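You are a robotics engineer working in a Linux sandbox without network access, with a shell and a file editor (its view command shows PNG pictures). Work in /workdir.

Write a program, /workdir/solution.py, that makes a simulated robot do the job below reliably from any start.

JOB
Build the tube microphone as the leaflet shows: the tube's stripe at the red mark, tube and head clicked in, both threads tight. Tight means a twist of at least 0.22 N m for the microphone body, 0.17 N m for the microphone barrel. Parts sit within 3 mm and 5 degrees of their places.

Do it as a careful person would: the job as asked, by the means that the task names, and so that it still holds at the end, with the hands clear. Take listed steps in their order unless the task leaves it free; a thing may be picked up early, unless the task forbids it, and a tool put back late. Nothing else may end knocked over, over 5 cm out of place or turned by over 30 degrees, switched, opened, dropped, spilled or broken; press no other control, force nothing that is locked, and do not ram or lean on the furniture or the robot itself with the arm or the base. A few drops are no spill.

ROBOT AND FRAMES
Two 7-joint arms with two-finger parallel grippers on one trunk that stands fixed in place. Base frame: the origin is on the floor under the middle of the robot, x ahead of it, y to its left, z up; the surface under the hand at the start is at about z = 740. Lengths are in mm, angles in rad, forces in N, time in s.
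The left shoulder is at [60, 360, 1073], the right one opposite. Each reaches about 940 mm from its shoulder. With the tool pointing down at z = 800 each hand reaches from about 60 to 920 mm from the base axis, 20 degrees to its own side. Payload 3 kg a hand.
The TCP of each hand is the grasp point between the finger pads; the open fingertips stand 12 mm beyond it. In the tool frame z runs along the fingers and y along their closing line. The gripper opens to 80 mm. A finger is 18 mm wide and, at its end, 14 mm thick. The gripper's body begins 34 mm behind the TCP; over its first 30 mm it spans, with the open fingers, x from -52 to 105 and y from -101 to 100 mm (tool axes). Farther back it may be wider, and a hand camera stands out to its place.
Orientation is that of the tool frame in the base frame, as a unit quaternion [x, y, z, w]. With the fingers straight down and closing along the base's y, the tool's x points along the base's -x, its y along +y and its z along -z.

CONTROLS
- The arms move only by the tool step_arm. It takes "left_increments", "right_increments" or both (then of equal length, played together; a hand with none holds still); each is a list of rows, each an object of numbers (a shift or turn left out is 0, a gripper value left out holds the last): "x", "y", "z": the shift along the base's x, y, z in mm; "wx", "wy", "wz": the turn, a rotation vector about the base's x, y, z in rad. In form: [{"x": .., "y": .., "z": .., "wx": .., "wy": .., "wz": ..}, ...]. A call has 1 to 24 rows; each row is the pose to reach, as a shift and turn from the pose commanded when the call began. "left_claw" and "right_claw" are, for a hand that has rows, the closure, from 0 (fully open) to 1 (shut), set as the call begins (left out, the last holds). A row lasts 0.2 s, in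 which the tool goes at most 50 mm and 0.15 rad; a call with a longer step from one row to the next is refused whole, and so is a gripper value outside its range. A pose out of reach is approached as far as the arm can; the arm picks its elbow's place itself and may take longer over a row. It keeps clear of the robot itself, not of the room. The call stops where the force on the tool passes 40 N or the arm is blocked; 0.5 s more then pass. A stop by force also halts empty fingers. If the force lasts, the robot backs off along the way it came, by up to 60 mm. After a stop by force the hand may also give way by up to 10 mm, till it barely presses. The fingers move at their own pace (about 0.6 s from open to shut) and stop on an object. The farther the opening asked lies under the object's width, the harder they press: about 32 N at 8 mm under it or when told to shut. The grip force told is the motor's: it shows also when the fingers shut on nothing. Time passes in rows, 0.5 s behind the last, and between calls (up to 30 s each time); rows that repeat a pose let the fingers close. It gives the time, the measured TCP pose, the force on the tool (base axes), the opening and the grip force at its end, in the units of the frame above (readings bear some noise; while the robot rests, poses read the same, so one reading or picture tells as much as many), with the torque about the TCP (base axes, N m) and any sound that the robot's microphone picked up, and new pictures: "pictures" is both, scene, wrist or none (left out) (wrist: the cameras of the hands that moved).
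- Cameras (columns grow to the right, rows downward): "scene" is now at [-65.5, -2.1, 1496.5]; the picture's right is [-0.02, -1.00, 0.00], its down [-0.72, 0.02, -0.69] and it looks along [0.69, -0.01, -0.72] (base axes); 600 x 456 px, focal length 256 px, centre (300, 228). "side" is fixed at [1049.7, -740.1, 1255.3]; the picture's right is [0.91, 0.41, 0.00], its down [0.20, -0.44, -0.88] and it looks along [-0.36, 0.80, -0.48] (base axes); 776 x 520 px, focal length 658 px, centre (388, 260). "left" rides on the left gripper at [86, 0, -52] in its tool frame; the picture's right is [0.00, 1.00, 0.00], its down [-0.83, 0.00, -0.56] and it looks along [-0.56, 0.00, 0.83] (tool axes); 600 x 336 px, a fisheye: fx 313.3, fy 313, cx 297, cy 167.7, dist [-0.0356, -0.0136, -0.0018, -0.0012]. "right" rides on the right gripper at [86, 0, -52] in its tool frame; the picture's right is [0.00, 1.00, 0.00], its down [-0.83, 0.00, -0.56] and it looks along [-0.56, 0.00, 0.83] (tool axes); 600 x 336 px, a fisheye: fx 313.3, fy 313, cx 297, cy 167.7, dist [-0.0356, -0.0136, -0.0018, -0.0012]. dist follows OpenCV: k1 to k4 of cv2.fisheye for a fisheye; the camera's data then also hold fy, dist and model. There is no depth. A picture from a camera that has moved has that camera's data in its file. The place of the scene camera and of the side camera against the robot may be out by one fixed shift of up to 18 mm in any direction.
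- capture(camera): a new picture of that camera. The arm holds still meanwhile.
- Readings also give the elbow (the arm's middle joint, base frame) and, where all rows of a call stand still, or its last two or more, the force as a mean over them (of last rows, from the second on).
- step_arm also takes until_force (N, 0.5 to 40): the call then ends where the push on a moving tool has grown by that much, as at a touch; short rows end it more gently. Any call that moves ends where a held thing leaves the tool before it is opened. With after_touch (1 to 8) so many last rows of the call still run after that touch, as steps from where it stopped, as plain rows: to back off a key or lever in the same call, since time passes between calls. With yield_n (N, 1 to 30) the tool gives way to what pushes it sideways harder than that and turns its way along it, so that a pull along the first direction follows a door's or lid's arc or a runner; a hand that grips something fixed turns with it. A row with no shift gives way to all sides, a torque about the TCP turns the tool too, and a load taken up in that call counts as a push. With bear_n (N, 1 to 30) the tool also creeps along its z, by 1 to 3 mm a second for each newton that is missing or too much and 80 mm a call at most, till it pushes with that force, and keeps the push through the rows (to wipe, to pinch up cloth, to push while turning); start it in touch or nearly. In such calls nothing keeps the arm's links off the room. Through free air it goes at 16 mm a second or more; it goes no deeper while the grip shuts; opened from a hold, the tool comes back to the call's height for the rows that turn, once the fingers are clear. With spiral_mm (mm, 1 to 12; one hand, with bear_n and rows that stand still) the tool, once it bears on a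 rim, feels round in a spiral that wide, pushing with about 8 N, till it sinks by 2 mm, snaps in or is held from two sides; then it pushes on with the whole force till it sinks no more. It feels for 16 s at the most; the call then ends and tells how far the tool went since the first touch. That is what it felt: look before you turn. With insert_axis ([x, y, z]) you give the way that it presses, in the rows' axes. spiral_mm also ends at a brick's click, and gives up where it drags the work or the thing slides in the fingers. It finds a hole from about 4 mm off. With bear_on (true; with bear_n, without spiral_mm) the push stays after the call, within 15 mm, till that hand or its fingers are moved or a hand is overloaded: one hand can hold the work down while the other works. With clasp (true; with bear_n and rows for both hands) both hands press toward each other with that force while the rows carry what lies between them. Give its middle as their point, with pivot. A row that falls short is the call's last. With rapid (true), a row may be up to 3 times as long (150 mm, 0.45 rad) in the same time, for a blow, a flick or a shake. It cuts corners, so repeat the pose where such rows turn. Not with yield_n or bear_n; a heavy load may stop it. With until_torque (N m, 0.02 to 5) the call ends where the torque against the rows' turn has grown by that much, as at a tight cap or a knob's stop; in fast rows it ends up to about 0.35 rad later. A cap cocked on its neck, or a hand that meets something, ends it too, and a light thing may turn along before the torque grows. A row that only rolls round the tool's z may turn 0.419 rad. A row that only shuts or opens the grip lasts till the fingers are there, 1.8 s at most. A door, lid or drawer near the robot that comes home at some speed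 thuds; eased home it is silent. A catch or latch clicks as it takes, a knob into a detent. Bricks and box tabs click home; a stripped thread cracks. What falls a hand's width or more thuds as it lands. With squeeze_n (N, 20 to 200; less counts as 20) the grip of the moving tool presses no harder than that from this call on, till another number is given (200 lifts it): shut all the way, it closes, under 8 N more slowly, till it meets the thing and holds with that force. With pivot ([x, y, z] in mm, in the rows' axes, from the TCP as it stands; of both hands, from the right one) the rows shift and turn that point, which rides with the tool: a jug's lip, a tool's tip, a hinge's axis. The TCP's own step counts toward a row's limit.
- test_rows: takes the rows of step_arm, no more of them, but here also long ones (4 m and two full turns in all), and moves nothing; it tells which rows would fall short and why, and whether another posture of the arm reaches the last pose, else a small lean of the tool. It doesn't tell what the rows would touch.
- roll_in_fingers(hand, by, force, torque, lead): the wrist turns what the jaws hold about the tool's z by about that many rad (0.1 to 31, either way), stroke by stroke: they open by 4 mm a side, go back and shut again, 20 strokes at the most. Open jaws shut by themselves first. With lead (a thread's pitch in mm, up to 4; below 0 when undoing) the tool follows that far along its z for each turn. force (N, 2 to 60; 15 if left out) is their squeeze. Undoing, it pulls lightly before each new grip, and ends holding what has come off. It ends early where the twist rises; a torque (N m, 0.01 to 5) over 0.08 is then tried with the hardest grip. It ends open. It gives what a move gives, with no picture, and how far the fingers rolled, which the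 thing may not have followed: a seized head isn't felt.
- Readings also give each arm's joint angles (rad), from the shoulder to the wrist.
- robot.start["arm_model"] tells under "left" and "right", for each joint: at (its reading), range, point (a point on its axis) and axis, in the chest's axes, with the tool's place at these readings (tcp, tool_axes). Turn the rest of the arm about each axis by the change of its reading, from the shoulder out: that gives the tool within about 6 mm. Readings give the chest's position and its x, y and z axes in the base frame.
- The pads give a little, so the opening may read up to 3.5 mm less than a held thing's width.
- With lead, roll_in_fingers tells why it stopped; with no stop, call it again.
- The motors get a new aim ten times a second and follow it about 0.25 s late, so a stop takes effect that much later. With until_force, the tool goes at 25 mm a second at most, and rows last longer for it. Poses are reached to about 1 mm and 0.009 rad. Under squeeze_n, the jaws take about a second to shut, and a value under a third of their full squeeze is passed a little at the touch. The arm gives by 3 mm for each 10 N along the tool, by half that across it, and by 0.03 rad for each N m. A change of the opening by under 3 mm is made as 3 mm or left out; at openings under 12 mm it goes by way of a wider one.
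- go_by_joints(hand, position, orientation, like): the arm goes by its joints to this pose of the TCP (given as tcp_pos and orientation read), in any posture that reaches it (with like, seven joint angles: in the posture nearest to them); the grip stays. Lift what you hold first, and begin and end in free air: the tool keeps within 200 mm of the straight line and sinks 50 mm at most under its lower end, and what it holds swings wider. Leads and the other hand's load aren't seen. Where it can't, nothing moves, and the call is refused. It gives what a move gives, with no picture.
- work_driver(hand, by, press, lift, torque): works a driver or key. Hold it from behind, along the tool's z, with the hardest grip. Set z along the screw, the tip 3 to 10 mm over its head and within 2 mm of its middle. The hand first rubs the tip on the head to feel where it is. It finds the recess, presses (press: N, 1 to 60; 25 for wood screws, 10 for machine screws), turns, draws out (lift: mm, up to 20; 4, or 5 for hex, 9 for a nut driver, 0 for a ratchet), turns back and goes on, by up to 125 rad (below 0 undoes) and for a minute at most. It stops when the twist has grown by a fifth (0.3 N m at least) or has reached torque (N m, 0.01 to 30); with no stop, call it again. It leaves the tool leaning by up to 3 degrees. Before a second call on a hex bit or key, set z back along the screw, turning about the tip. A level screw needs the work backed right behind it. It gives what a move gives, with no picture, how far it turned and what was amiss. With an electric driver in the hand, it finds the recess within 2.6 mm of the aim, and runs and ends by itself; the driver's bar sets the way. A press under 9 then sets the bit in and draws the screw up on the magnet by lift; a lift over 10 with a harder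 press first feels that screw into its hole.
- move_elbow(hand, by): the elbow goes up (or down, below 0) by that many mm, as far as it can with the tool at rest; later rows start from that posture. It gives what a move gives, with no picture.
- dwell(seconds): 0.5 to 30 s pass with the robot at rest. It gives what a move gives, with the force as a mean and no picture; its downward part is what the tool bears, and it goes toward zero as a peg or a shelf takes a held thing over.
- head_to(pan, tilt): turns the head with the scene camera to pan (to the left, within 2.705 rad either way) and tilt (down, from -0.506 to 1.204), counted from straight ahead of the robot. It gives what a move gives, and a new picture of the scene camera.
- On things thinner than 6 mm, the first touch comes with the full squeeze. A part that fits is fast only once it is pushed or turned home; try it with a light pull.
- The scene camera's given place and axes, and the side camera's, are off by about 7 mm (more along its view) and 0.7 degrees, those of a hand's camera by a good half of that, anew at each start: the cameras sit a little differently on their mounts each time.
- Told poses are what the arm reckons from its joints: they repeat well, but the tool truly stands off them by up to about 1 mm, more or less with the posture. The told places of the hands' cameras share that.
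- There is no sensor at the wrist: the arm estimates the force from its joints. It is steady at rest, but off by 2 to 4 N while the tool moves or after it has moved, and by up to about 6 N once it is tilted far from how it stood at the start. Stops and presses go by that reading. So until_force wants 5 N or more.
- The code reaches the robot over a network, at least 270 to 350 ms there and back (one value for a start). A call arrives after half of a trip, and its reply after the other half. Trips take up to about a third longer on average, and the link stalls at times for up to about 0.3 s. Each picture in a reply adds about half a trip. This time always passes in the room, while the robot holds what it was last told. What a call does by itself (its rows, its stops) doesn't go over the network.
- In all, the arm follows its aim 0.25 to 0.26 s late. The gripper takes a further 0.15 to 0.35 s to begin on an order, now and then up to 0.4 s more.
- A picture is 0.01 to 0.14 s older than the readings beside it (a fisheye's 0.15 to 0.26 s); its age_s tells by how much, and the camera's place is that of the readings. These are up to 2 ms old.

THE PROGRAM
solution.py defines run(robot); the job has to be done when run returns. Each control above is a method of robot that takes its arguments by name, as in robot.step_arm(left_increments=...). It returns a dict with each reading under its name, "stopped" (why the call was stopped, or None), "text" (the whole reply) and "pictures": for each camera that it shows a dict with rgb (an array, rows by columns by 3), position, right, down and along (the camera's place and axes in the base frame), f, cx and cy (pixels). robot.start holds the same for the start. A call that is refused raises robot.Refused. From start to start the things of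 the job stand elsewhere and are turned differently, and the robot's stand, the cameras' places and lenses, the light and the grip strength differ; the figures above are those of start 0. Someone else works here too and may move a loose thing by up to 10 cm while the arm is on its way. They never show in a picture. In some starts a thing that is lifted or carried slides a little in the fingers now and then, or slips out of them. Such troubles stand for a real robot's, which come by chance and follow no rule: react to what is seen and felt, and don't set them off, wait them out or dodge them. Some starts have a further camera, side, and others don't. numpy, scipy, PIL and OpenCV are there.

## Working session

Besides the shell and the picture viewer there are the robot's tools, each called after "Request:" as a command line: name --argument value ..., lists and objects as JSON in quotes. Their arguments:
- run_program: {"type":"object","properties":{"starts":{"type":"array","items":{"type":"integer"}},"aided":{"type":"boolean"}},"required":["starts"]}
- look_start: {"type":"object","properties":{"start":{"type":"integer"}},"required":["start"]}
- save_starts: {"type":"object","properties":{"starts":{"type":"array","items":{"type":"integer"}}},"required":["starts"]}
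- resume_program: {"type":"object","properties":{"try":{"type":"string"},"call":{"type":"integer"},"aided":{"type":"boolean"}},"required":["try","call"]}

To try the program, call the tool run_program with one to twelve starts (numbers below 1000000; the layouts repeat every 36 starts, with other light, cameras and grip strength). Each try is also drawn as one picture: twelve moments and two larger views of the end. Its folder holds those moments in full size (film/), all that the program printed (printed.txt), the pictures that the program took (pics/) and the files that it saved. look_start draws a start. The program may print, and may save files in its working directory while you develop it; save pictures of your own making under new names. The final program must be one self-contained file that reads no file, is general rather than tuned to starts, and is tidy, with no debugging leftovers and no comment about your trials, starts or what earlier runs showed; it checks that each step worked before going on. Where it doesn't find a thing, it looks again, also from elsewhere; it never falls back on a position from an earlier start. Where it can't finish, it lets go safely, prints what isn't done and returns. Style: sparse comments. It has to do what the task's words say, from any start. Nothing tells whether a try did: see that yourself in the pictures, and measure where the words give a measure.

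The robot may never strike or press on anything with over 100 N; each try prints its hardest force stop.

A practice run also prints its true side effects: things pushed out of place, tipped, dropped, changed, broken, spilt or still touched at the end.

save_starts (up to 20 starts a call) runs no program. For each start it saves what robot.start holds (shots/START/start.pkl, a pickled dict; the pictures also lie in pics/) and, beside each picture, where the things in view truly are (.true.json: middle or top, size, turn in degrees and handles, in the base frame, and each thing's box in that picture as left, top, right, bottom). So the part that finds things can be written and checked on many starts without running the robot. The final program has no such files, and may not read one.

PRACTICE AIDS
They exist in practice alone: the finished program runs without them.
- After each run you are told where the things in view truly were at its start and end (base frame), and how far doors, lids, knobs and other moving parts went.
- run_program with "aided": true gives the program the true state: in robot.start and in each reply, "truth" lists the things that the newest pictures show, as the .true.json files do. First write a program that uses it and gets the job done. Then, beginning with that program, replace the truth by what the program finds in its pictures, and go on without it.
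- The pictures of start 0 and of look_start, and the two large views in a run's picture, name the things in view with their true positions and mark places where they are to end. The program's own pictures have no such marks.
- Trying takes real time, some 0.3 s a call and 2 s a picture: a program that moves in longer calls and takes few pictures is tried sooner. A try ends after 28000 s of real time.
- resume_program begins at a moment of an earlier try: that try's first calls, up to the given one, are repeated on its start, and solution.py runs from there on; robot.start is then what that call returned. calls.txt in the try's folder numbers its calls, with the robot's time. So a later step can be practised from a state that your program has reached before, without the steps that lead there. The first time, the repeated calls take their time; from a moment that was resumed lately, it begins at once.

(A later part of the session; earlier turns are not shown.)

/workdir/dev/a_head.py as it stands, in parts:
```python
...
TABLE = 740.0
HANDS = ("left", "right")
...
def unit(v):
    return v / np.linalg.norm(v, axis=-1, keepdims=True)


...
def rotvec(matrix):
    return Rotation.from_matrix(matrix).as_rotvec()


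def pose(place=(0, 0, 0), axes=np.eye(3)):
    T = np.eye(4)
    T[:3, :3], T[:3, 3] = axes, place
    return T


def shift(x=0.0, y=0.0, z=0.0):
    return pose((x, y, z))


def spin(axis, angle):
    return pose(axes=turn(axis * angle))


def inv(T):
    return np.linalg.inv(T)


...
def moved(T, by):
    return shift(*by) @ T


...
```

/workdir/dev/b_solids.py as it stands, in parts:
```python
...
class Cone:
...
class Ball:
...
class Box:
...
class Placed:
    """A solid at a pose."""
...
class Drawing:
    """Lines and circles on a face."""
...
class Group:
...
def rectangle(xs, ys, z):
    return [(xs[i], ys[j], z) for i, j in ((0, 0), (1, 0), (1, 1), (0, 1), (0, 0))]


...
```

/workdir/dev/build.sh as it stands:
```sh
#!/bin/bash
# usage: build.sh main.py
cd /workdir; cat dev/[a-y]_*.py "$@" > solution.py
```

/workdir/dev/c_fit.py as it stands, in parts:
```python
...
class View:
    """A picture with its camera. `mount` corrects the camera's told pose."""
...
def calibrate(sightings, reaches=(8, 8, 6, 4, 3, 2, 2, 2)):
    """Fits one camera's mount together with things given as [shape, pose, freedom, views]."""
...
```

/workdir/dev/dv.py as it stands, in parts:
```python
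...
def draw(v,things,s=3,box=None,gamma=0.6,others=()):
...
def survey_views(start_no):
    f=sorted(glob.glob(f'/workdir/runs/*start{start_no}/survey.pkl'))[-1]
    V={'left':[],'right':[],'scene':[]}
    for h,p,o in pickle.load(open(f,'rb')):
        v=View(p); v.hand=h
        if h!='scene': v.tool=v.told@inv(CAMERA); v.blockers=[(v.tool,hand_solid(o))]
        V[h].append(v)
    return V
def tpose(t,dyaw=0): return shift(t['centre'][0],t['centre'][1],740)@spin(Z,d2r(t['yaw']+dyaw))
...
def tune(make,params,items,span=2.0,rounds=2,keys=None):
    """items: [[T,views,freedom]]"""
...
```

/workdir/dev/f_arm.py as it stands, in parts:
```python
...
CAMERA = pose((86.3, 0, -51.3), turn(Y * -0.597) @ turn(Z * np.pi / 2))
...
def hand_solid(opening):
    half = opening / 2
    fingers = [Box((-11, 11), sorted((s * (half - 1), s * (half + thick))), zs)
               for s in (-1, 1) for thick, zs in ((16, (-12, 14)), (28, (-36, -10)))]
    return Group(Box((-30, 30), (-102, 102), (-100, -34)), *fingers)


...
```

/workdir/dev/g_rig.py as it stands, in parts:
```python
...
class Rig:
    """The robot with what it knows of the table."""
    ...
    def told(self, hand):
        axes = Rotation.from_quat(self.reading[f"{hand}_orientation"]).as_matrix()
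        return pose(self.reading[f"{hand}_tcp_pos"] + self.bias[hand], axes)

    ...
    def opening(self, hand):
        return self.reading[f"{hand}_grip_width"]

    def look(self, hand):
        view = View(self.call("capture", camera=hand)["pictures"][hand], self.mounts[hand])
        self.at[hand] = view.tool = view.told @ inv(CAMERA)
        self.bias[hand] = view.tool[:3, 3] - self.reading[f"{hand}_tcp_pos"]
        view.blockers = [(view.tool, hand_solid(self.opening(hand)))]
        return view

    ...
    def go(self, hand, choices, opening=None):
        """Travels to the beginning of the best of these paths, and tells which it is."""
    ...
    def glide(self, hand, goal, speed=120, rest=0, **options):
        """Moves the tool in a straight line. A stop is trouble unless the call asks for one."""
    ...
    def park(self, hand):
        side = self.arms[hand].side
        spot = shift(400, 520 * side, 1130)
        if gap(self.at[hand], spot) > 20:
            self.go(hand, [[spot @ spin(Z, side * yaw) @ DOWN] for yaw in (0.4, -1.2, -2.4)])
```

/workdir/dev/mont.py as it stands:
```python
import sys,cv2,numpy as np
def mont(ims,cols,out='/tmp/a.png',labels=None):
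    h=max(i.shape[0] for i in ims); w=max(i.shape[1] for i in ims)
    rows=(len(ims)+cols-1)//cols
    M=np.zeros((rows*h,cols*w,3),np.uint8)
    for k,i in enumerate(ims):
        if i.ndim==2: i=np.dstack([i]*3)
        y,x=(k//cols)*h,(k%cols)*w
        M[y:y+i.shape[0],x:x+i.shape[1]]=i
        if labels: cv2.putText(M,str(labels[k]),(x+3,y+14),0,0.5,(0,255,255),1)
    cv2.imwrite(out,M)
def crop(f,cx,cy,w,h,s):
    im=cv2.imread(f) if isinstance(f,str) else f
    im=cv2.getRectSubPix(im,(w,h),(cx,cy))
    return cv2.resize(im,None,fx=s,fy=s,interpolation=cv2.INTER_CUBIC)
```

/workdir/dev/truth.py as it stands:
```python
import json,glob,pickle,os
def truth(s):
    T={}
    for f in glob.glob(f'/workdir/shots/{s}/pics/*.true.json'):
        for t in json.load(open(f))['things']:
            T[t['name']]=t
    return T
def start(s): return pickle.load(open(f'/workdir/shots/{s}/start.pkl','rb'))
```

View /tmp/a.png

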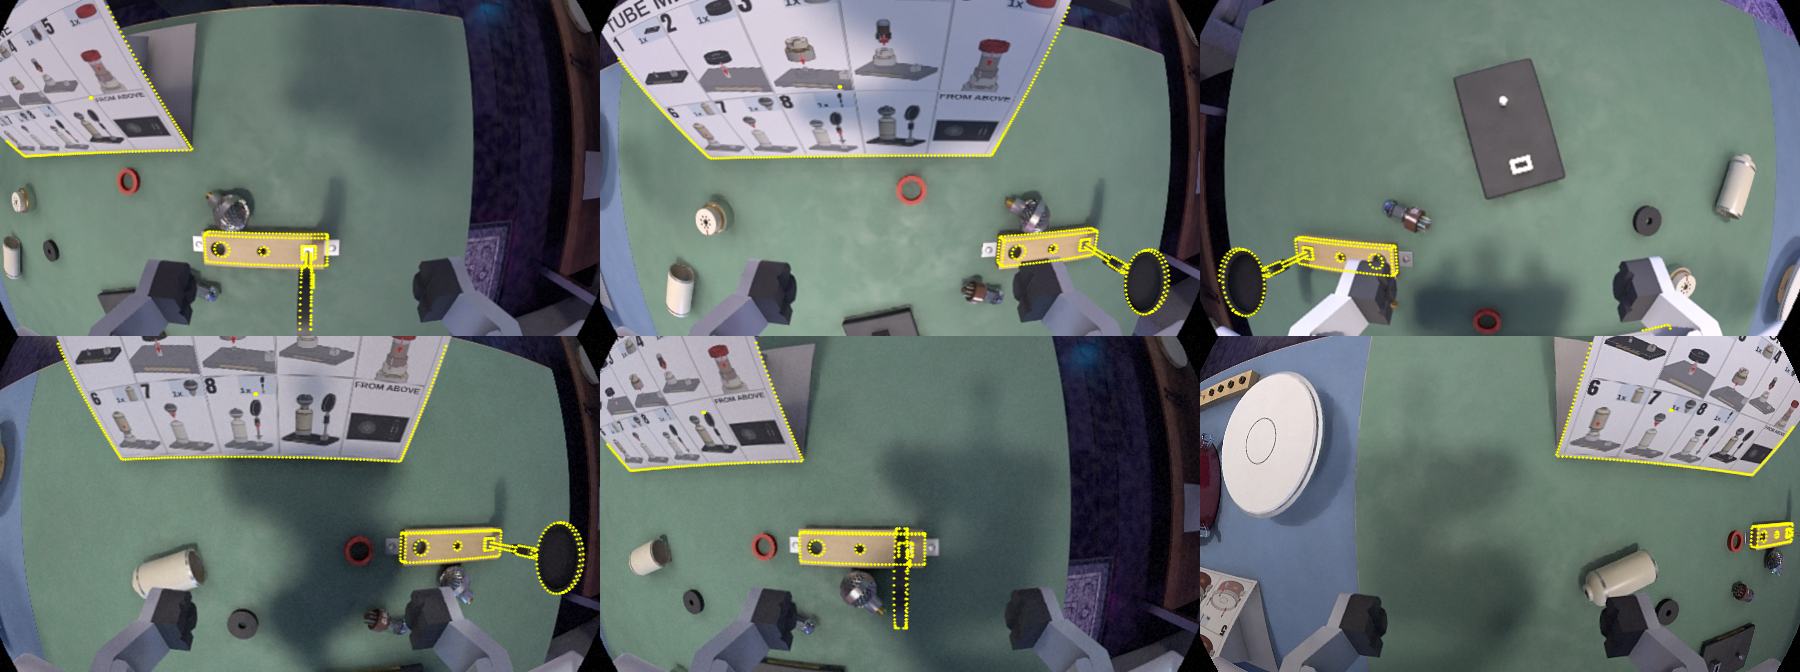

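```bash
cd /workdir; cat > dev/d_parts.py <<'E'

# ---------------------------------------------------------------- the parts
# Each has z along its axis as built.

PIN_HOLES = [(8.73 * np.cos(a), 8.73 * np.sin(a), 48, 1.7) for a in (np.arange(8) + 0.5) * np.pi / 4]
BOARD = shift(y=-96) @ spin(X, -np.pi / 6)
SHAPES = {
    "foot": Group(Box((-85, 85), (-55, 55), (0, 16)),
                  Placed(shift(-30), Cone(16, 45, 5, rims=(1,))),
                  Box((46, 64), (-13, 13), (16, 36)),
                  Drawing([rectangle((52, 58), (-7, 7), 36)])),
    "washer": Group(Cone(0, 14, 21, bore=5.5)),
    "body": Group(Cone(0, 24, 26), Cone(24, 30, 23), Cone(30, 48, 20, rims=(1,)),
                  Drawing([rectangle((11.5, 20), (-1.5, 1.5), 48)], PIN_HOLES)),
    "tube": Group(Cone(-14, 0, 4, rims=()), Cone(0, 18, 16.5), Cone(18, 44, 14, rims=(), clear=True), Ball(44, 14)),
    "ring": Group(Cone(0, 12, 19, bore=14)),
    "barrel": Group(Cone(0, 4, 26), Cone(4, 84, 26, rims=(1,)), Cone(84, 88, 26, rims=(1,)),
                    Cone(88, 98, 26, 12, rims=()), Cone(98, 104, 12, rims=(1,))),
    "head": Group(Ball(0, 24), Cone(-6, 6, 25), Cone(-36, -20, 11, rims=(0,)), Cone(-46, -36, 6, rims=(0,))),
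    "shield": Group(Placed(shift(z=180) @ spin(Y, np.pi / 2), Cone(-4, 4, 40)), Cone(95, 130, 6),
                    Cone(20, 140, 3, rims=()), Box((-9, 9), (-9, 9), (18, 20))),
    "rack": Group(Box((-85, 85), (-20, 20), (0, 20)), Drawing(circles=[(0, 0, 20, 6.5), (60, 0, 20, 11)])),
    "leaflet": Group(Placed(BOARD, Box((-210, 210), (0, 3), (0, 304))), Box((-200, 200), (-90, 97), (0, 2))),
    "blob": Group(Ball(0,52)),
}
BULK={}; EXTENT={"foot":110,"washer":30,"body":60,"tube":60,"ring":30,"barrel":110,"head":50,"shield":230,"rack":110,"leaflet":360,"blob":60}; SLACK={"leaflet":10,"shield":12}
E
cat > dev/main_close.py <<'E'
import pickle,time
def aim(eye, target, right):
    z = unit(np.subtract(target, eye)); x = unit(right - z * (right @ z))
    return pose(eye, np.c_[x, np.cross(z, x), z]) @ inv(CAMERA)
def run(robot):
    rig=Rig(robot); out=[]; t0=time.time(); t={}
    def upd():
        for k in rig.reading['truth']: t[k['name']]=k
    upd()
    for h in HANDS:
        rig.glide(h,moved(rig.at[h],(1110-rig.at[h][2,3])*Z))
    for h in HANDS:
        rig.park(HANDS[h=='left']); s=rig.arms[h].side
        for (x,y),(u,v),r in [((430,340),(520,320),Y),((430,40),(520,40),Y),((730,40),(720,40),-Y),((730,340),(720,320),-Y)]:
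            T=aim(np.array([x,s*y,1160.]),(u,s*v,TABLE),r)
            rig.go(h,[[T]]); v=rig.look(h); upd()
            out.append((h,v.picture,rig.opening(h)))
    rig.park(h)
    pickle.dump(out,open('survey.pkl','wb'))
    tp=lambda n:shift(*t[n]['centre'][:2],740)@spin(Z,np.radians(t[n]['yaw']))
    th=rig.things
    th['foot']=tp('microphone foot'); th['washer']=tp('shock washer'); th['ring']=tp('tube damper ring'); th['body']=tp('microphone body')
    th['shield']=tp('pop shield')@shift(z=2); th['rack']=th['shield']@shift(-60,0,-2)@spin(Z,np.pi); th['leaflet']=tp('leaflet')
    for k,n in (('b1','microphone tube'),('b2','microphone barrel'),('b3','capsule head')):
        SHAPES[k]=SHAPES['blob']; EXTENT[k]=60; th[k]=shift(*t[n]['centre'][:2],745)
    rnd=np.random.default_rng(1); close=[]
    for h in HANDS:
        rig.park(HANDS[h=='left'])
        for n,dist,cnt in [('microphone foot',190,3),('microphone body',150,3),('shock washer',140,2),('tube damper ring',140,2),('microphone tube',140,4),('microphone barrel',170,4),('capsule head',140,4),('pop shield',260,4)]:
            c=np.array(t[n]['centre'])
            if n not in('microphone foot','microphone body') and (c[1]>0)!=(h=='left'): continue
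            a0=rnd.uniform(0,6.3)
            for i in range(cnt):
                C=[]
                for _ in range(25):
                    az=a0+i*6.28/cnt+rnd.normal(0,.4); el=rnd.uniform(.5,1.3)
                    e=c+dist*np.array([np.cos(az)*np.cos(el),np.sin(az)*np.cos(el),np.sin(el)])
                    r=np.array([np.sin(az),-np.cos(az),0]) if n!='pop shield' else Z*rnd.choice([-1,1])
                    C.append([aim(e,c,r)])
                try: rig.go(h,C)
                except Trouble as e: print(n,e); continue
                v=rig.look(h); upd(); close.append((n,h,v.picture,rig.opening(h),dict(t)))
    pickle.dump(close,open('close.pkl','wb'))
    print(round(time.time()-t0),len(close))
E
dev/build.sh dev/main_close.py
```

```text
(no output)
```

Request:
run_program --starts '[42,43,47,49,53,61]' --aided true

```text
start 42: the program ran to its end; ended at 253 s after 158 calls; force stops 0; side effects: none; picture: runs/009_start42/film.png
truly, at the start (base frame, mm): microphone foot middle [646.0, 101.0, 762.0], turned 89.0 degrees; shock washer middle [494.0, 227.0, 747.0], turned -143.0 degrees; tube damper ring middle [589.0, -139.0, 746.0], turned 165.0 degrees; pop shield middle [710.0, -382.0, 852.0], turned -90.0 degrees; microphone body middle [440.0, -57.0, 764.0], turned -83.0 degrees; microphone tube middle [705.0, -91.0, 756.0], turned -123.0 degrees; microphone barrel middle [445.0, 113.0, 766.0], turned 99.0 degrees; capsule head middle [506.0, -150.0, 765.0], turned -169.0 degrees; leaflet middle [913.0, 36.0, 873.0], turned -96.0 degrees
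truly, at the end (base frame, mm): microphone foot middle [646.0, 101.0, 762.0], turned 89.0 degrees; shock washer middle [494.0, 227.0, 747.0], turned -143.0 degrees; tube damper ring middle [589.0, -139.0, 746.0], turned 165.0 degrees; pop shield middle [710.0, -382.0, 852.0], turned -90.0 degrees; microphone body middle [440.0, -57.0, 764.0], turned -83.0 degrees; microphone tube middle [705.0, -91.0, 756.0], turned -123.0 degrees; microphone barrel middle [445.0, 113.0, 766.0], turned 99.0 degrees; capsule head middle [506.0, -150.0, 765.0], turned -169.0 degrees; leaflet middle [913.0, 36.0, 873.0], turned -96.0 degrees
150 32

start 43: the program ran to its end; ended at 241 s after 143 calls; force stops 0; side effects: none; picture: runs/009_start43/film.png
truly, at the start (base frame, mm): microphone foot middle [654.0, -41.0, 762.0], turned -5.0 degrees; shock washer middle [695.0, 171.0, 747.0], turned -116.0 degrees; tube damper ring middle [578.0, 211.0, 746.0], turned 127.0 degrees; pop shield middle [590.0, 432.0, 852.0], turned 90.0 degrees; microphone body middle [598.0, -182.0, 764.0], turned -84.0 degrees; microphone tube middle [803.0, 258.0, 756.0], turned -50.0 degrees; microphone barrel middle [675.0, -285.0, 766.0], turned 127.0 degrees; capsule head middle [636.0, 360.0, 769.0], turned -1.0 degrees; leaflet middle [382.0, 10.0, 873.0], turned 94.0 degrees; drum head middle [440.0, -555.0, 809.0], turned -90.0 degrees
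truly, at the end (base frame, mm): microphone foot middle [654.0, -41.0, 762.0], turned -5.0 degrees; shock washer middle [695.0, 171.0, 747.0], turned -116.0 degrees; tube damper ring middle [578.0, 211.0, 746.0], turned 127.0 degrees; pop shield middle [590.0, 432.0, 852.0], turned 90.0 degrees; microphone body middle [598.0, -182.0, 764.0], turned -84.0 degrees; microphone tube middle [803.0, 258.0, 756.0], turned -50.0 degrees; microphone barrel middle [675.0, -285.0, 766.0], turned 127.0 degrees; capsule head middle [636.0, 360.0, 769.0], turned -1.0 degrees; drum head middle [440.0, -555.0, 809.0], turned -90.0 degrees; leaflet middle [382.0, 10.0, 873.0], turned 94.0 degrees
144 32

start 47: the program ran to its end; ended at 270 s after 158 calls; force stops 0; side effects: none; picture: runs/009_start47/film.png
truly, at the start (base frame, mm): microphone foot middle [561.0, 23.0, 762.0], turned 16.0 degrees; shock washer middle [563.0, 389.0, 747.0], turned 122.0 degrees; tube damper ring middle [429.0, -233.0, 746.0], turned 4.0 degrees; pop shield middle [710.0, -382.0, 852.0], turned -90.0 degrees; microphone body middle [743.0, -107.0, 764.0], turned 48.0 degrees; microphone tube middle [570.0, -175.0, 756.0], turned -103.0 degrees; microphone barrel middle [784.0, 238.0, 766.0], turned 54.0 degrees; capsule head middle [633.0, -312.0, 765.0], turned 100.0 degrees
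truly, at the end (base frame, mm): microphone foot middle [561.0, 23.0, 762.0], turned 16.0 degrees; shock washer middle [563.0, 389.0, 747.0], turned 122.0 degrees; tube damper ring middle [429.0, -233.0, 746.0], turned 4.0 degrees; pop shield middle [710.0, -382.0, 852.0], turned -90.0 degrees; microphone body middle [743.0, -107.0, 764.0], turned 48.0 degrees; microphone tube middle [570.0, -175.0, 756.0], turned -103.0 degrees; microphone barrel middle [784.0, 238.0, 766.0], turned 54.0 degrees; capsule head middle [633.0, -312.0, 765.0], turned 100.0 degrees; leaflet middle [925.0, -76.0, 873.0], turned -96.0 degrees
159 32

start 49: the program ran to its end; ended at 254 s after 149 calls; force stops 0; side effects: none; picture: runs/009_start49/film.png
truly, at the start (base frame, mm): microphone foot middle [634.0, 33.0, 762.0], turned 131.0 degrees; shock washer middle [456.0, -90.0, 747.0], turned 82.0 degrees; tube damper ring middle [402.0, -14.0, 746.0], turned -153.0 degrees; pop shield middle [660.0, -432.0, 852.0], turned -90.0 degrees; microphone body middle [402.0, 194.0, 764.0], turned -52.0 degrees; microphone tube middle [505.0, -341.0, 756.0], turned 142.0 degrees; microphone barrel middle [529.0, -189.0, 766.0], turned -75.0 degrees; capsule head middle [419.0, -304.0, 765.0], turned -2.0 degrees; leaflet middle [868.0, -180.0, 873.0], turned -83.0 degrees
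truly, at the end (base frame, mm): microphone foot middle [634.0, 33.0, 762.0], turned 131.0 degrees; shock washer middle [456.0, -90.0, 747.0], turned 82.0 degrees; tube damper ring middle [402.0, -14.0, 746.0], turned -153.0 degrees; pop shield middle [660.0, -432.0, 852.0], turned -90.0 degrees; microphone body middle [402.0, 194.0, 764.0], turned -52.0 degrees; microphone tube middle [505.0, -341.0, 756.0], turned 142.0 degrees; microphone barrel middle [529.0, -189.0, 766.0], turned -75.0 degrees; capsule head middle [419.0, -304.0, 765.0], turned -2.0 degrees; leaflet middle [868.0, -180.0, 873.0], turned -83.0 degrees
147 32

start 53: the program ran to its end; ended at 254 s after 150 calls; force stops 0; side effects: none; picture: runs/009_start53/film.png
truly, at the start (base frame, mm): microphone foot middle [643.0, -24.0, 762.0], turned -119.0 degrees; shock washer middle [823.0, -27.0, 747.0], turned 22.0 degrees; tube damper ring middle [771.0, 217.0, 746.0], turned -34.0 degrees; pop shield middle [590.0, 332.0, 852.0], turned 90.0 degrees; microphone body middle [645.0, -197.0, 764.0], turned -9.0 degrees; microphone tube middle [651.0, 179.0, 756.0], turned 157.0 degrees; microphone barrel middle [758.0, -233.0, 766.0], turned -14.0 degrees; capsule head middle [442.0, 258.0, 765.0], turned 19.0 degrees; leaflet middle [402.0, -44.0, 873.0], turned 96.0 degrees; drum head middle [440.0, -655.0, 809.0], turned -90.0 degrees
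truly, at the end (base frame, mm): microphone foot middle [643.0, -24.0, 762.0], turned -119.0 degrees; shock washer middle [823.0, -27.0, 747.0], turned 22.0 degrees; tube damper ring middle [771.0, 217.0, 746.0], turned -34.0 degrees; pop shield middle [590.0, 332.0, 852.0], turned 90.0 degrees; microphone body middle [645.0, -197.0, 764.0], turned -9.0 degrees; microphone tube middle [651.0, 179.0, 756.0], turned 157.0 degrees; microphone barrel middle [758.0, -233.0, 766.0], turned -14.0 degrees; capsule head middle [442.0, 258.0, 765.0], turned 19.0 degrees; leaflet middle [402.0, -44.0, 873.0], turned 96.0 degrees
capsule head no clear way for the left arm
152 31

start 61: the program ran to its end; ended at 242 s after 142 calls; force stops 0; side effects: none; picture: runs/009_start61/film.png
truly, at the start (base frame, mm): microphone foot middle [492.0, 45.0, 762.0], turned -94.0 degrees; shock washer middle [771.0, 12.0, 747.0], turned -133.0 degrees; tube damper ring middle [725.0, -124.0, 746.0], turned -177.0 degrees; pop shield middle [760.0, -432.0, 852.0], turned -90.0 degrees; microphone body middle [650.0, 113.0, 764.0], turned -174.0 degrees; microphone tube middle [686.0, -250.0, 756.0], turned 146.0 degrees; microphone barrel middle [685.0, -34.0, 766.0], turned -88.0 degrees; capsule head middle [897.0, -312.0, 760.0], turned 160.0 degrees
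truly, at the end (base frame, mm): microphone foot middle [492.0, 45.0, 762.0], turned -94.0 degrees; shock washer middle [742.0, 105.0, 747.0], turned -134.0 degrees; tube damper ring middle [725.0, -124.0, 746.0], turned -177.0 degrees; pop shield middle [760.0, -432.0, 852.0], turned -90.0 degrees; microphone body middle [650.0, 113.0, 764.0], turned -174.0 degrees; microphone tube middle [686.0, -250.0, 756.0], turned 146.0 degrees; microphone barrel middle [685.0, -34.0, 766.0], turned -88.0 degrees; capsule head middle [897.0, -312.0, 760.0], turned 160.0 degrees; leaflet middle [950.0, 37.0, 873.0], turned -95.0 degrees
144 32
```

```bash
cd /workdir; cat >> dev/dv.py <<'E'
NAMES={'foot':'microphone foot','washer':'shock washer','ring':'tube damper ring','body':'microphone body','tube':'microphone tube','barrel':'microphone barrel','head':'capsule head','shield':'pop shield','leaflet':'leaflet'}
FLAT=[20,20,1e-3,1e-5,1e-5,1]
def close_views(s):
    f=sorted(glob.glob(f'/workdir/runs/*start{s}/close.pkl'))[-1]; out=[]
    for n,h,p,o,t in pickle.load(open(f,'rb')):
        v=View(p); v.hand=h; v.tool=v.told@inv(CAMERA); v.blockers=[(v.tool,hand_solid(o))]; v.part={b:a for a,b in NAMES.items()}[n]; v.t=t; out.append(v)
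    return out
def lying(x,y,z,heading,tilt): return shift(x,y,z)@spin(Z,heading)@spin(Y,tilt)
E
cat > /tmp/cal.py <<'E'
exec(open('/workdir/dev/dv.py').read())
def foot(h=16,sx=-30,sr=5,sh=45,x0=46,x1=64,w=13,kh=36,a=52,b=58,c=7,L=85,W=55):
    return Group(Box((-L,L),(-W,W),(0,h)),Placed(shift(sx),Cone(h,sh,sr,rims=(1,))),Box((x0,x1),(-w,w),(h,kh)),Drawing([rectangle((a,b),(-c,c),kh)]))
def body(h1=24,r1=26,h2=30,r2=23,r3=20,pr=8.73,ph=1.7,m0=11.5,mw=1.5,r4=20):
    return Group(Cone(0,h1,r1),Cone(h1,h2,r2),Cone(h2,48,r3,rims=(1,)),Drawing([rectangle((m0,20),(-mw,mw),48)],[(pr*np.cos(a),pr*np.sin(a),48,ph) for a in (np.arange(8)+.5)*np.pi/4]))
def washer(h=14,r=21,b=5.5): return Group(Cone(0,h,r),Drawing(circles=[(0,0,h,b)]))
def ring(h=12,r=19,b=14): return Group(Cone(0,h,r,bore=b))
import inspect
P={f:{k:p.default for k,p in inspect.signature(f).parameters.items()} for f in (foot,body,washer,ring)}
D={}
for s in (42,43,47,49,53):
    D[s]=(survey_views(s),close_views(s))
for it in range(2):
  items={f:[] for f in P}; mounts={}
  for s,(V,C) in D.items():
    t=truth(s%36)
    for h in HANDS:
        S=[[f(**P[f]),tpose(t[NAMES[f.__name__]],-90*(f is body)),FLAT,V[h]+[v for v in C if v.hand==h and v.part==f.__name__]] for f in P]
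        m=calibrate(S,(12,12,8,8,6,4,3,2,2,2)); mounts[s,h]=m
        for v in C:
            if v.hand==h: v.mount=m
        if it: print(s,h,m[:3,3],np.degrees(rotvec(m[:3,:3])),np.concatenate([x[1][:2,3]-t[NAMES[f.__name__]]['centre'][:2] for x,f in zip(S,P)]))
        for x,f in zip(S,P):
            if len(x[3])>4 and s!=53: items[f].append([x[1],x[3][4:],FLAT])
  if it==0:
    for f in P: P[f]=tune(f,P[f],items[f][:4],2.0,1); print(P[f])
pickle.dump(mounts,open('/workdir/dev/mounts.pkl','wb'))
ims=[draw(items[f][k][1][0],[(items[f][k][0],f(**P[f]))],*((1.5,320) if f is foot else (3,160))) for f,k in [(foot,0),(foot,3),(body,0),(body,3),(ring,0),(ring,1),(washer,1),(body,5)]]
mont(ims,4)
E
time python3 /tmp/cal.py
```

```text
{'h': 16.12, 'sx': -30.16, 'sr': 4.89, 'sh': 44.15, 'x0': 44.0, 'x1': 62.67, 'w': 12.43, 'kh': 37.25, 'a': 50.67, 'b': 56.0, 'c': 7.26, 'L': 85.1, 'W': 54.86}
{'h1': 26.0, 'r1': 26.11, 'h2': 28.0, 'r2': 22.53, 'r3': 19.83, 'pr': 8.76, 'ph': 1.1, 'm0': 11.32, 'mw': 0.9, 'r4': 18.33}
{'h': 14.29, 'r': 21.95, 'b': 5.47}
{'h': 12.17, 'r': 19.72, 'b': 13.52}
42 left [ 2.92 -0.92  5.71] [ 0.29 -0.32 -0.09] [ 0.65 -1.86  0.15 -1.31  0.58 -0.69  0.75 -2.37]
42 right [ 1.59 -2.84  3.92] [-0.31 -0.3  -0.47] [ 0.61 -0.36 -0.23 -0.39 -0.81 -0.6   0.6  -0.42]
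43 left [ 2.39  0.26 -1.17] [-0.06  0.04  0.13] [0.88 1.55 1.39 1.68 1.49 1.19 0.7  1.89]
43 right [ 1.1   0.17 -2.89] [ 0.01 -0.14  0.02] [ 0.04  0.22  0.25  0.7   0.75 -0.74 -0.27  0.57]
47 left [ 2.46 -1.73  1.72] [-0.48  0.93  0.53] [-0.83  0.59 -0.27 -0.48  0.59  1.31 -0.33  5.61]
47 right [ 1.81 -1.36 -0.34] [-0.06 -0.54 -0.54] [-0.26 -0.93  0.24 -0.91  0.62 -1.03  0.21 -0.79]
49 left [ 0.93 -0.26 -5.98] [ 0.15 -0.01  0.24] [ 1.26 -0.17  0.96  0.28  0.25  0.82  0.68  0.02]
49 right [ 0.23  3.57 -4.56] [-0.31  0.03  0.34] [ 0.53 -0.9   0.22 -0.07 -0.99  0.14 -0.25 -0.36]
53 left [ 0.64 -2.56 -1.71] [0.33 0.23 0.03] [-2.13  0.44 -0.42  0.23 -0.5  -0.63 -0.4  -0.64]
53 right [-1.47  1.43  0.73] [ 0.49 -0.23  0.09] [ 0.03 -0.21 -0.04 -0.51  0.08 -1.3   0.19  0.23]
real	1m15.542s
user	1m42.758s
sys	0m0.557s
```

View /tmp/a.png

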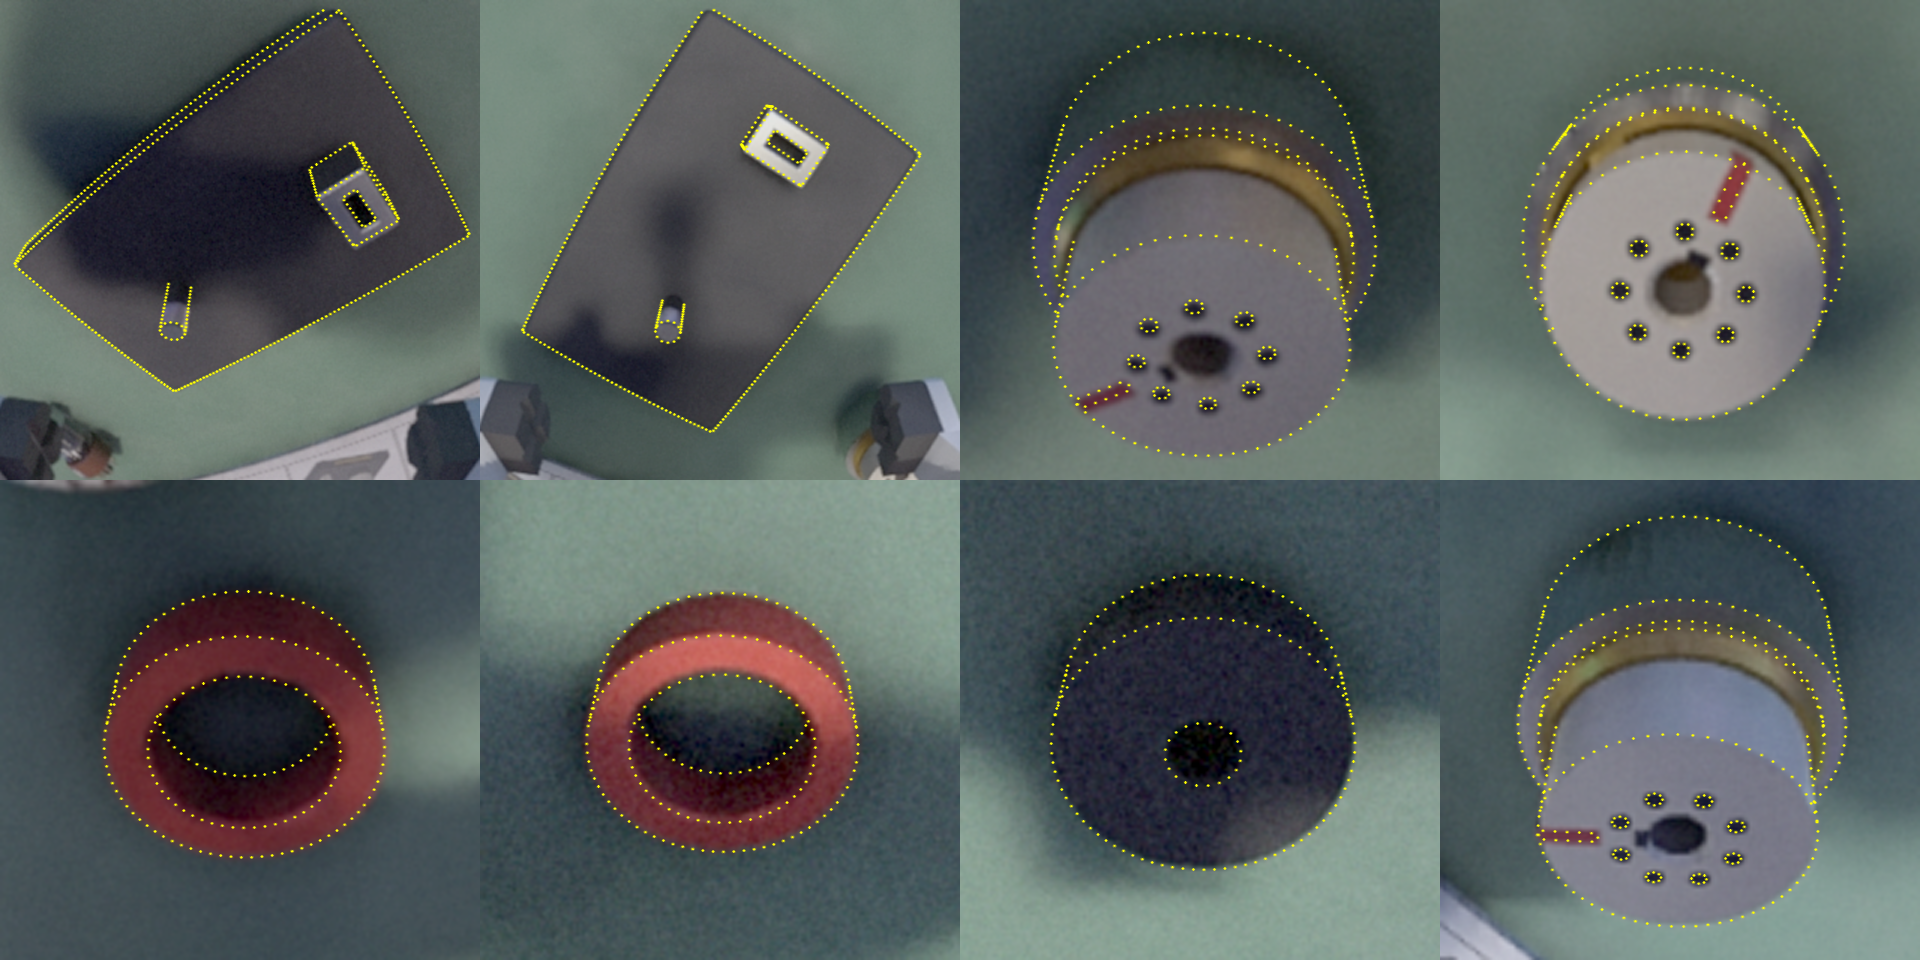

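```bash
cd /workdir; ls; ls dev runs; cat dev/build.sh; cat dev/a_head.py dev/b_solids.py
```

```text
dev
pics
runs
shots
solution.py
start0
dev:
a_head.py
b_solids.py
base0.py
build.sh
c_fit.py
d_parts.py
dv.py
f_arm.py
g_rig.py
kin0.py
main_close.py
main_survey.py
mont.py
mounts.pkl
truth.py

runs:
002_start1
004_start12
005_start12
006_start12
007_start12
008_start36
008_start37
008_start41
008_start48
009_start42
009_start43
009_start47
009_start49
009_start53
009_start61
#!/bin/bash
# usage: build.sh main.py
cd /workdir; cat dev/[a-y]_*.py "$@" > solution.py
"""Builds the tube microphone. Lengths are in mm, angles in rad, poses are 4x4 matrices."""
import cv2
import numpy as np
from scipy.spatial.transform import Rotation

TABLE = 740.0
HANDS = ("left", "right")
X, Y, Z = np.eye(3)


class Trouble(Exception):
    """A step did not work."""


# ---------------------------------------------------------------- geometry

def unit(v):
    return v / np.linalg.norm(v, axis=-1, keepdims=True)


def turn(vector):
    return Rotation.from_rotvec(np.array(vector, float)).as_matrix()


def rotvec(matrix):
    return Rotation.from_matrix(matrix).as_rotvec()


def pose(place=(0, 0, 0), axes=np.eye(3)):
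    T = np.eye(4)
    T[:3, :3], T[:3, 3] = axes, place
    return T


def shift(x=0.0, y=0.0, z=0.0):
    return pose((x, y, z))


def spin(axis, angle):
    return pose(axes=turn(axis * angle))


def inv(T):
    return np.linalg.inv(T)


def put(T, points):
    return np.asarray(points, float) @ T[:3, :3].T + T[:3, 3]


def moved(T, by):
    return shift(*by) @ T


def bearing(v):
    return np.arctan2(v[1], v[0])


def wrap(angle):
    return (angle + np.pi) % (2 * np.pi) - np.pi


def between(a, b):
    return np.arccos(np.clip(np.dot(unit(a), unit(b)), -1, 1))


def gap(A, B):
    return np.linalg.norm(A[:3, 3] - B[:3, 3])


def line(a, b, step):
    count = max(2, int(np.ceil(np.linalg.norm(np.subtract(b, a)) / step)) + 1)
    return np.linspace(a, b, count)


# ---------------------------------------------------------------- solids
# Each gives its distance to points, and its outline from an eye as points with tangents.

def join(pieces):
    pieces = list(pieces) or [(np.zeros((0, 3)), np.zeros((0, 3)))]
    return tuple(np.concatenate(column) for column in zip(*pieces))


def circle(radius, height, step):
    a = np.linspace(0, 2 * np.pi, max(8, int(2 * np.pi * radius / step)), endpoint=False)
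    c, s = np.cos(a), np.sin(a)
    return np.c_[radius * c, radius * s, np.full(len(a), height)], np.c_[-s, c, 0 * a]


def stroke(a, b, step):
    ends = line(a, b, step)
    points = (ends[1:] + ends[:-1]) / 2
    return points, np.tile(unit(ends[-1] - ends[0]), (len(points), 1))


class Cone:
    def __init__(self, low, high, radius, top=None, bore=0.0, rims=(0, 1), clear=False):
        self.low, self.high, self.bore, self.rims, self.clear = low, high, bore, rims, clear
        self.radii = (radius, radius if top is None else top)

    def distance(self, p):
        r, z = np.hypot(p[..., 0], p[..., 1]), p[..., 2]
        side = r - np.interp(z, (self.low, self.high), self.radii)
        if self.bore:
            side = np.maximum(side, self.bore - r)
        ends = np.maximum(self.low - z, z - self.high)
        return np.minimum(np.maximum(side, ends), 0) + np.hypot(np.maximum(side, 0), np.maximum(ends, 0))

    def outline(self, eye, step):
        heights = (self.low, self.high)
        pieces = [circle(r, heights[i], step) for i in self.rims for r in (self.radii[i], self.bore) if r]
        slope = (self.radii[1] - self.radii[0]) / (self.high - self.low)
        cosine = (self.radii[0] + slope * (eye[2] - self.low)) / max(np.hypot(*eye[:2]), 1e-6)
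        if abs(cosine) < 1:
            for a in bearing(eye) + np.arccos(cosine) * np.array([-1, 1]):
                ends = [(r * np.cos(a), r * np.sin(a), z) for r, z in zip(self.radii, heights)]
                pieces.append(stroke(*ends, step))
        return join(pieces)


class Ball:
    clear = False

    def __init__(self, height, radius):
        self.centre, self.radius = Z * height, radius

    def distance(self, p):
        return np.linalg.norm(p - self.centre, axis=-1) - self.radius

    def outline(self, eye, step):
        ray = eye - self.centre
        back = self.radius ** 2 / np.linalg.norm(ray)
        across = unit(np.cross(ray, (0.31, 0.77, 0.56)))
        axes = np.c_[across, np.cross(unit(ray), across), unit(ray)]
        points, tangents = circle(np.sqrt(max(self.radius ** 2 - back ** 2, 1)), back, step)
        return points @ axes.T + self.centre, tangents @ axes.T


class Box:
    clear = False

    def __init__(self, xs, ys, zs):
        self.ends = np.array([xs, ys, zs], float)

    def distance(self, p):
        out = np.maximum(self.ends[:, 0] - p, p - self.ends[:, 1])
        return np.minimum(out.max(-1), 0) + np.linalg.norm(np.maximum(out, 0), axis=-1)

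    def outline(self, eye, step):
        corner = lambda k: [self.ends[i, k >> i & 1] for i in range(3)]
        return join(stroke(corner(k), corner(k | 1 << i), step)
                    for k in range(8) for i in range(3) if not k >> i & 1)


class Placed:
    """A solid at a pose."""

    def __init__(self, T, solid):
        self.T, self.back, self.solid, self.clear = T, inv(T), solid, solid.clear

    def distance(self, p):
        return self.solid.distance(put(self.back, p))

    def outline(self, eye, step):
        points, tangents = self.solid.outline(put(self.back, eye), step)
        return put(self.T, points), tangents @ self.T[:3, :3].T


class Drawing:
    """Lines and circles on a face."""
    clear = True

    def __init__(self, lines=(), circles=()):
        self.lines, self.circles = lines, circles

    def distance(self, p):
        return np.full(p.shape[:-1], np.inf)

    def outline(self, eye, step):
        pieces = [stroke(a, b, step) for corners in self.lines for a, b in zip(corners, corners[1:])]
        for x, y, z, radius in self.circles:
            points, tangents = circle(radius, z, step)
            pieces.append((points + (x, y, 0), tangents))
        return join(pieces)


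class Group:
    clear = False

    def __init__(self, *solids):
        self.solids = solids

    def distance(self, p):
        return np.min([s.distance(p) for s in self.solids], axis=0)

    def hides(self, p):
        return np.any([s.distance(p) < -0.15 for s in self.solids if not s.clear], axis=0)

    def outline(self, eye, step):
        return join(s.outline(eye, step) for s in self.solids)


def rectangle(xs, ys, z):
    return [(xs[i], ys[j], z) for i, j in ((0, 0), (1, 0), (1, 1), (0, 1), (0, 0))]


def seen(points, eye, things):
    """Which points no thing, given as (pose, shape), hides from the eye."""
    rays = eye - points
    reach = np.r_[np.geomspace(0.4, 8, 9), np.arange(11, 130, 3.5)]
    reach = np.minimum(reach, np.linalg.norm(rays, axis=1, keepdims=True) - 20)
    probes = points[:, None] + unit(rays)[:, None] * reach[..., None]
    free = np.ones(len(points), bool)
    for T, shape in things:
        free[free] = ~shape.hides(put(inv(T), probes[free])).any(1)
    return free
```

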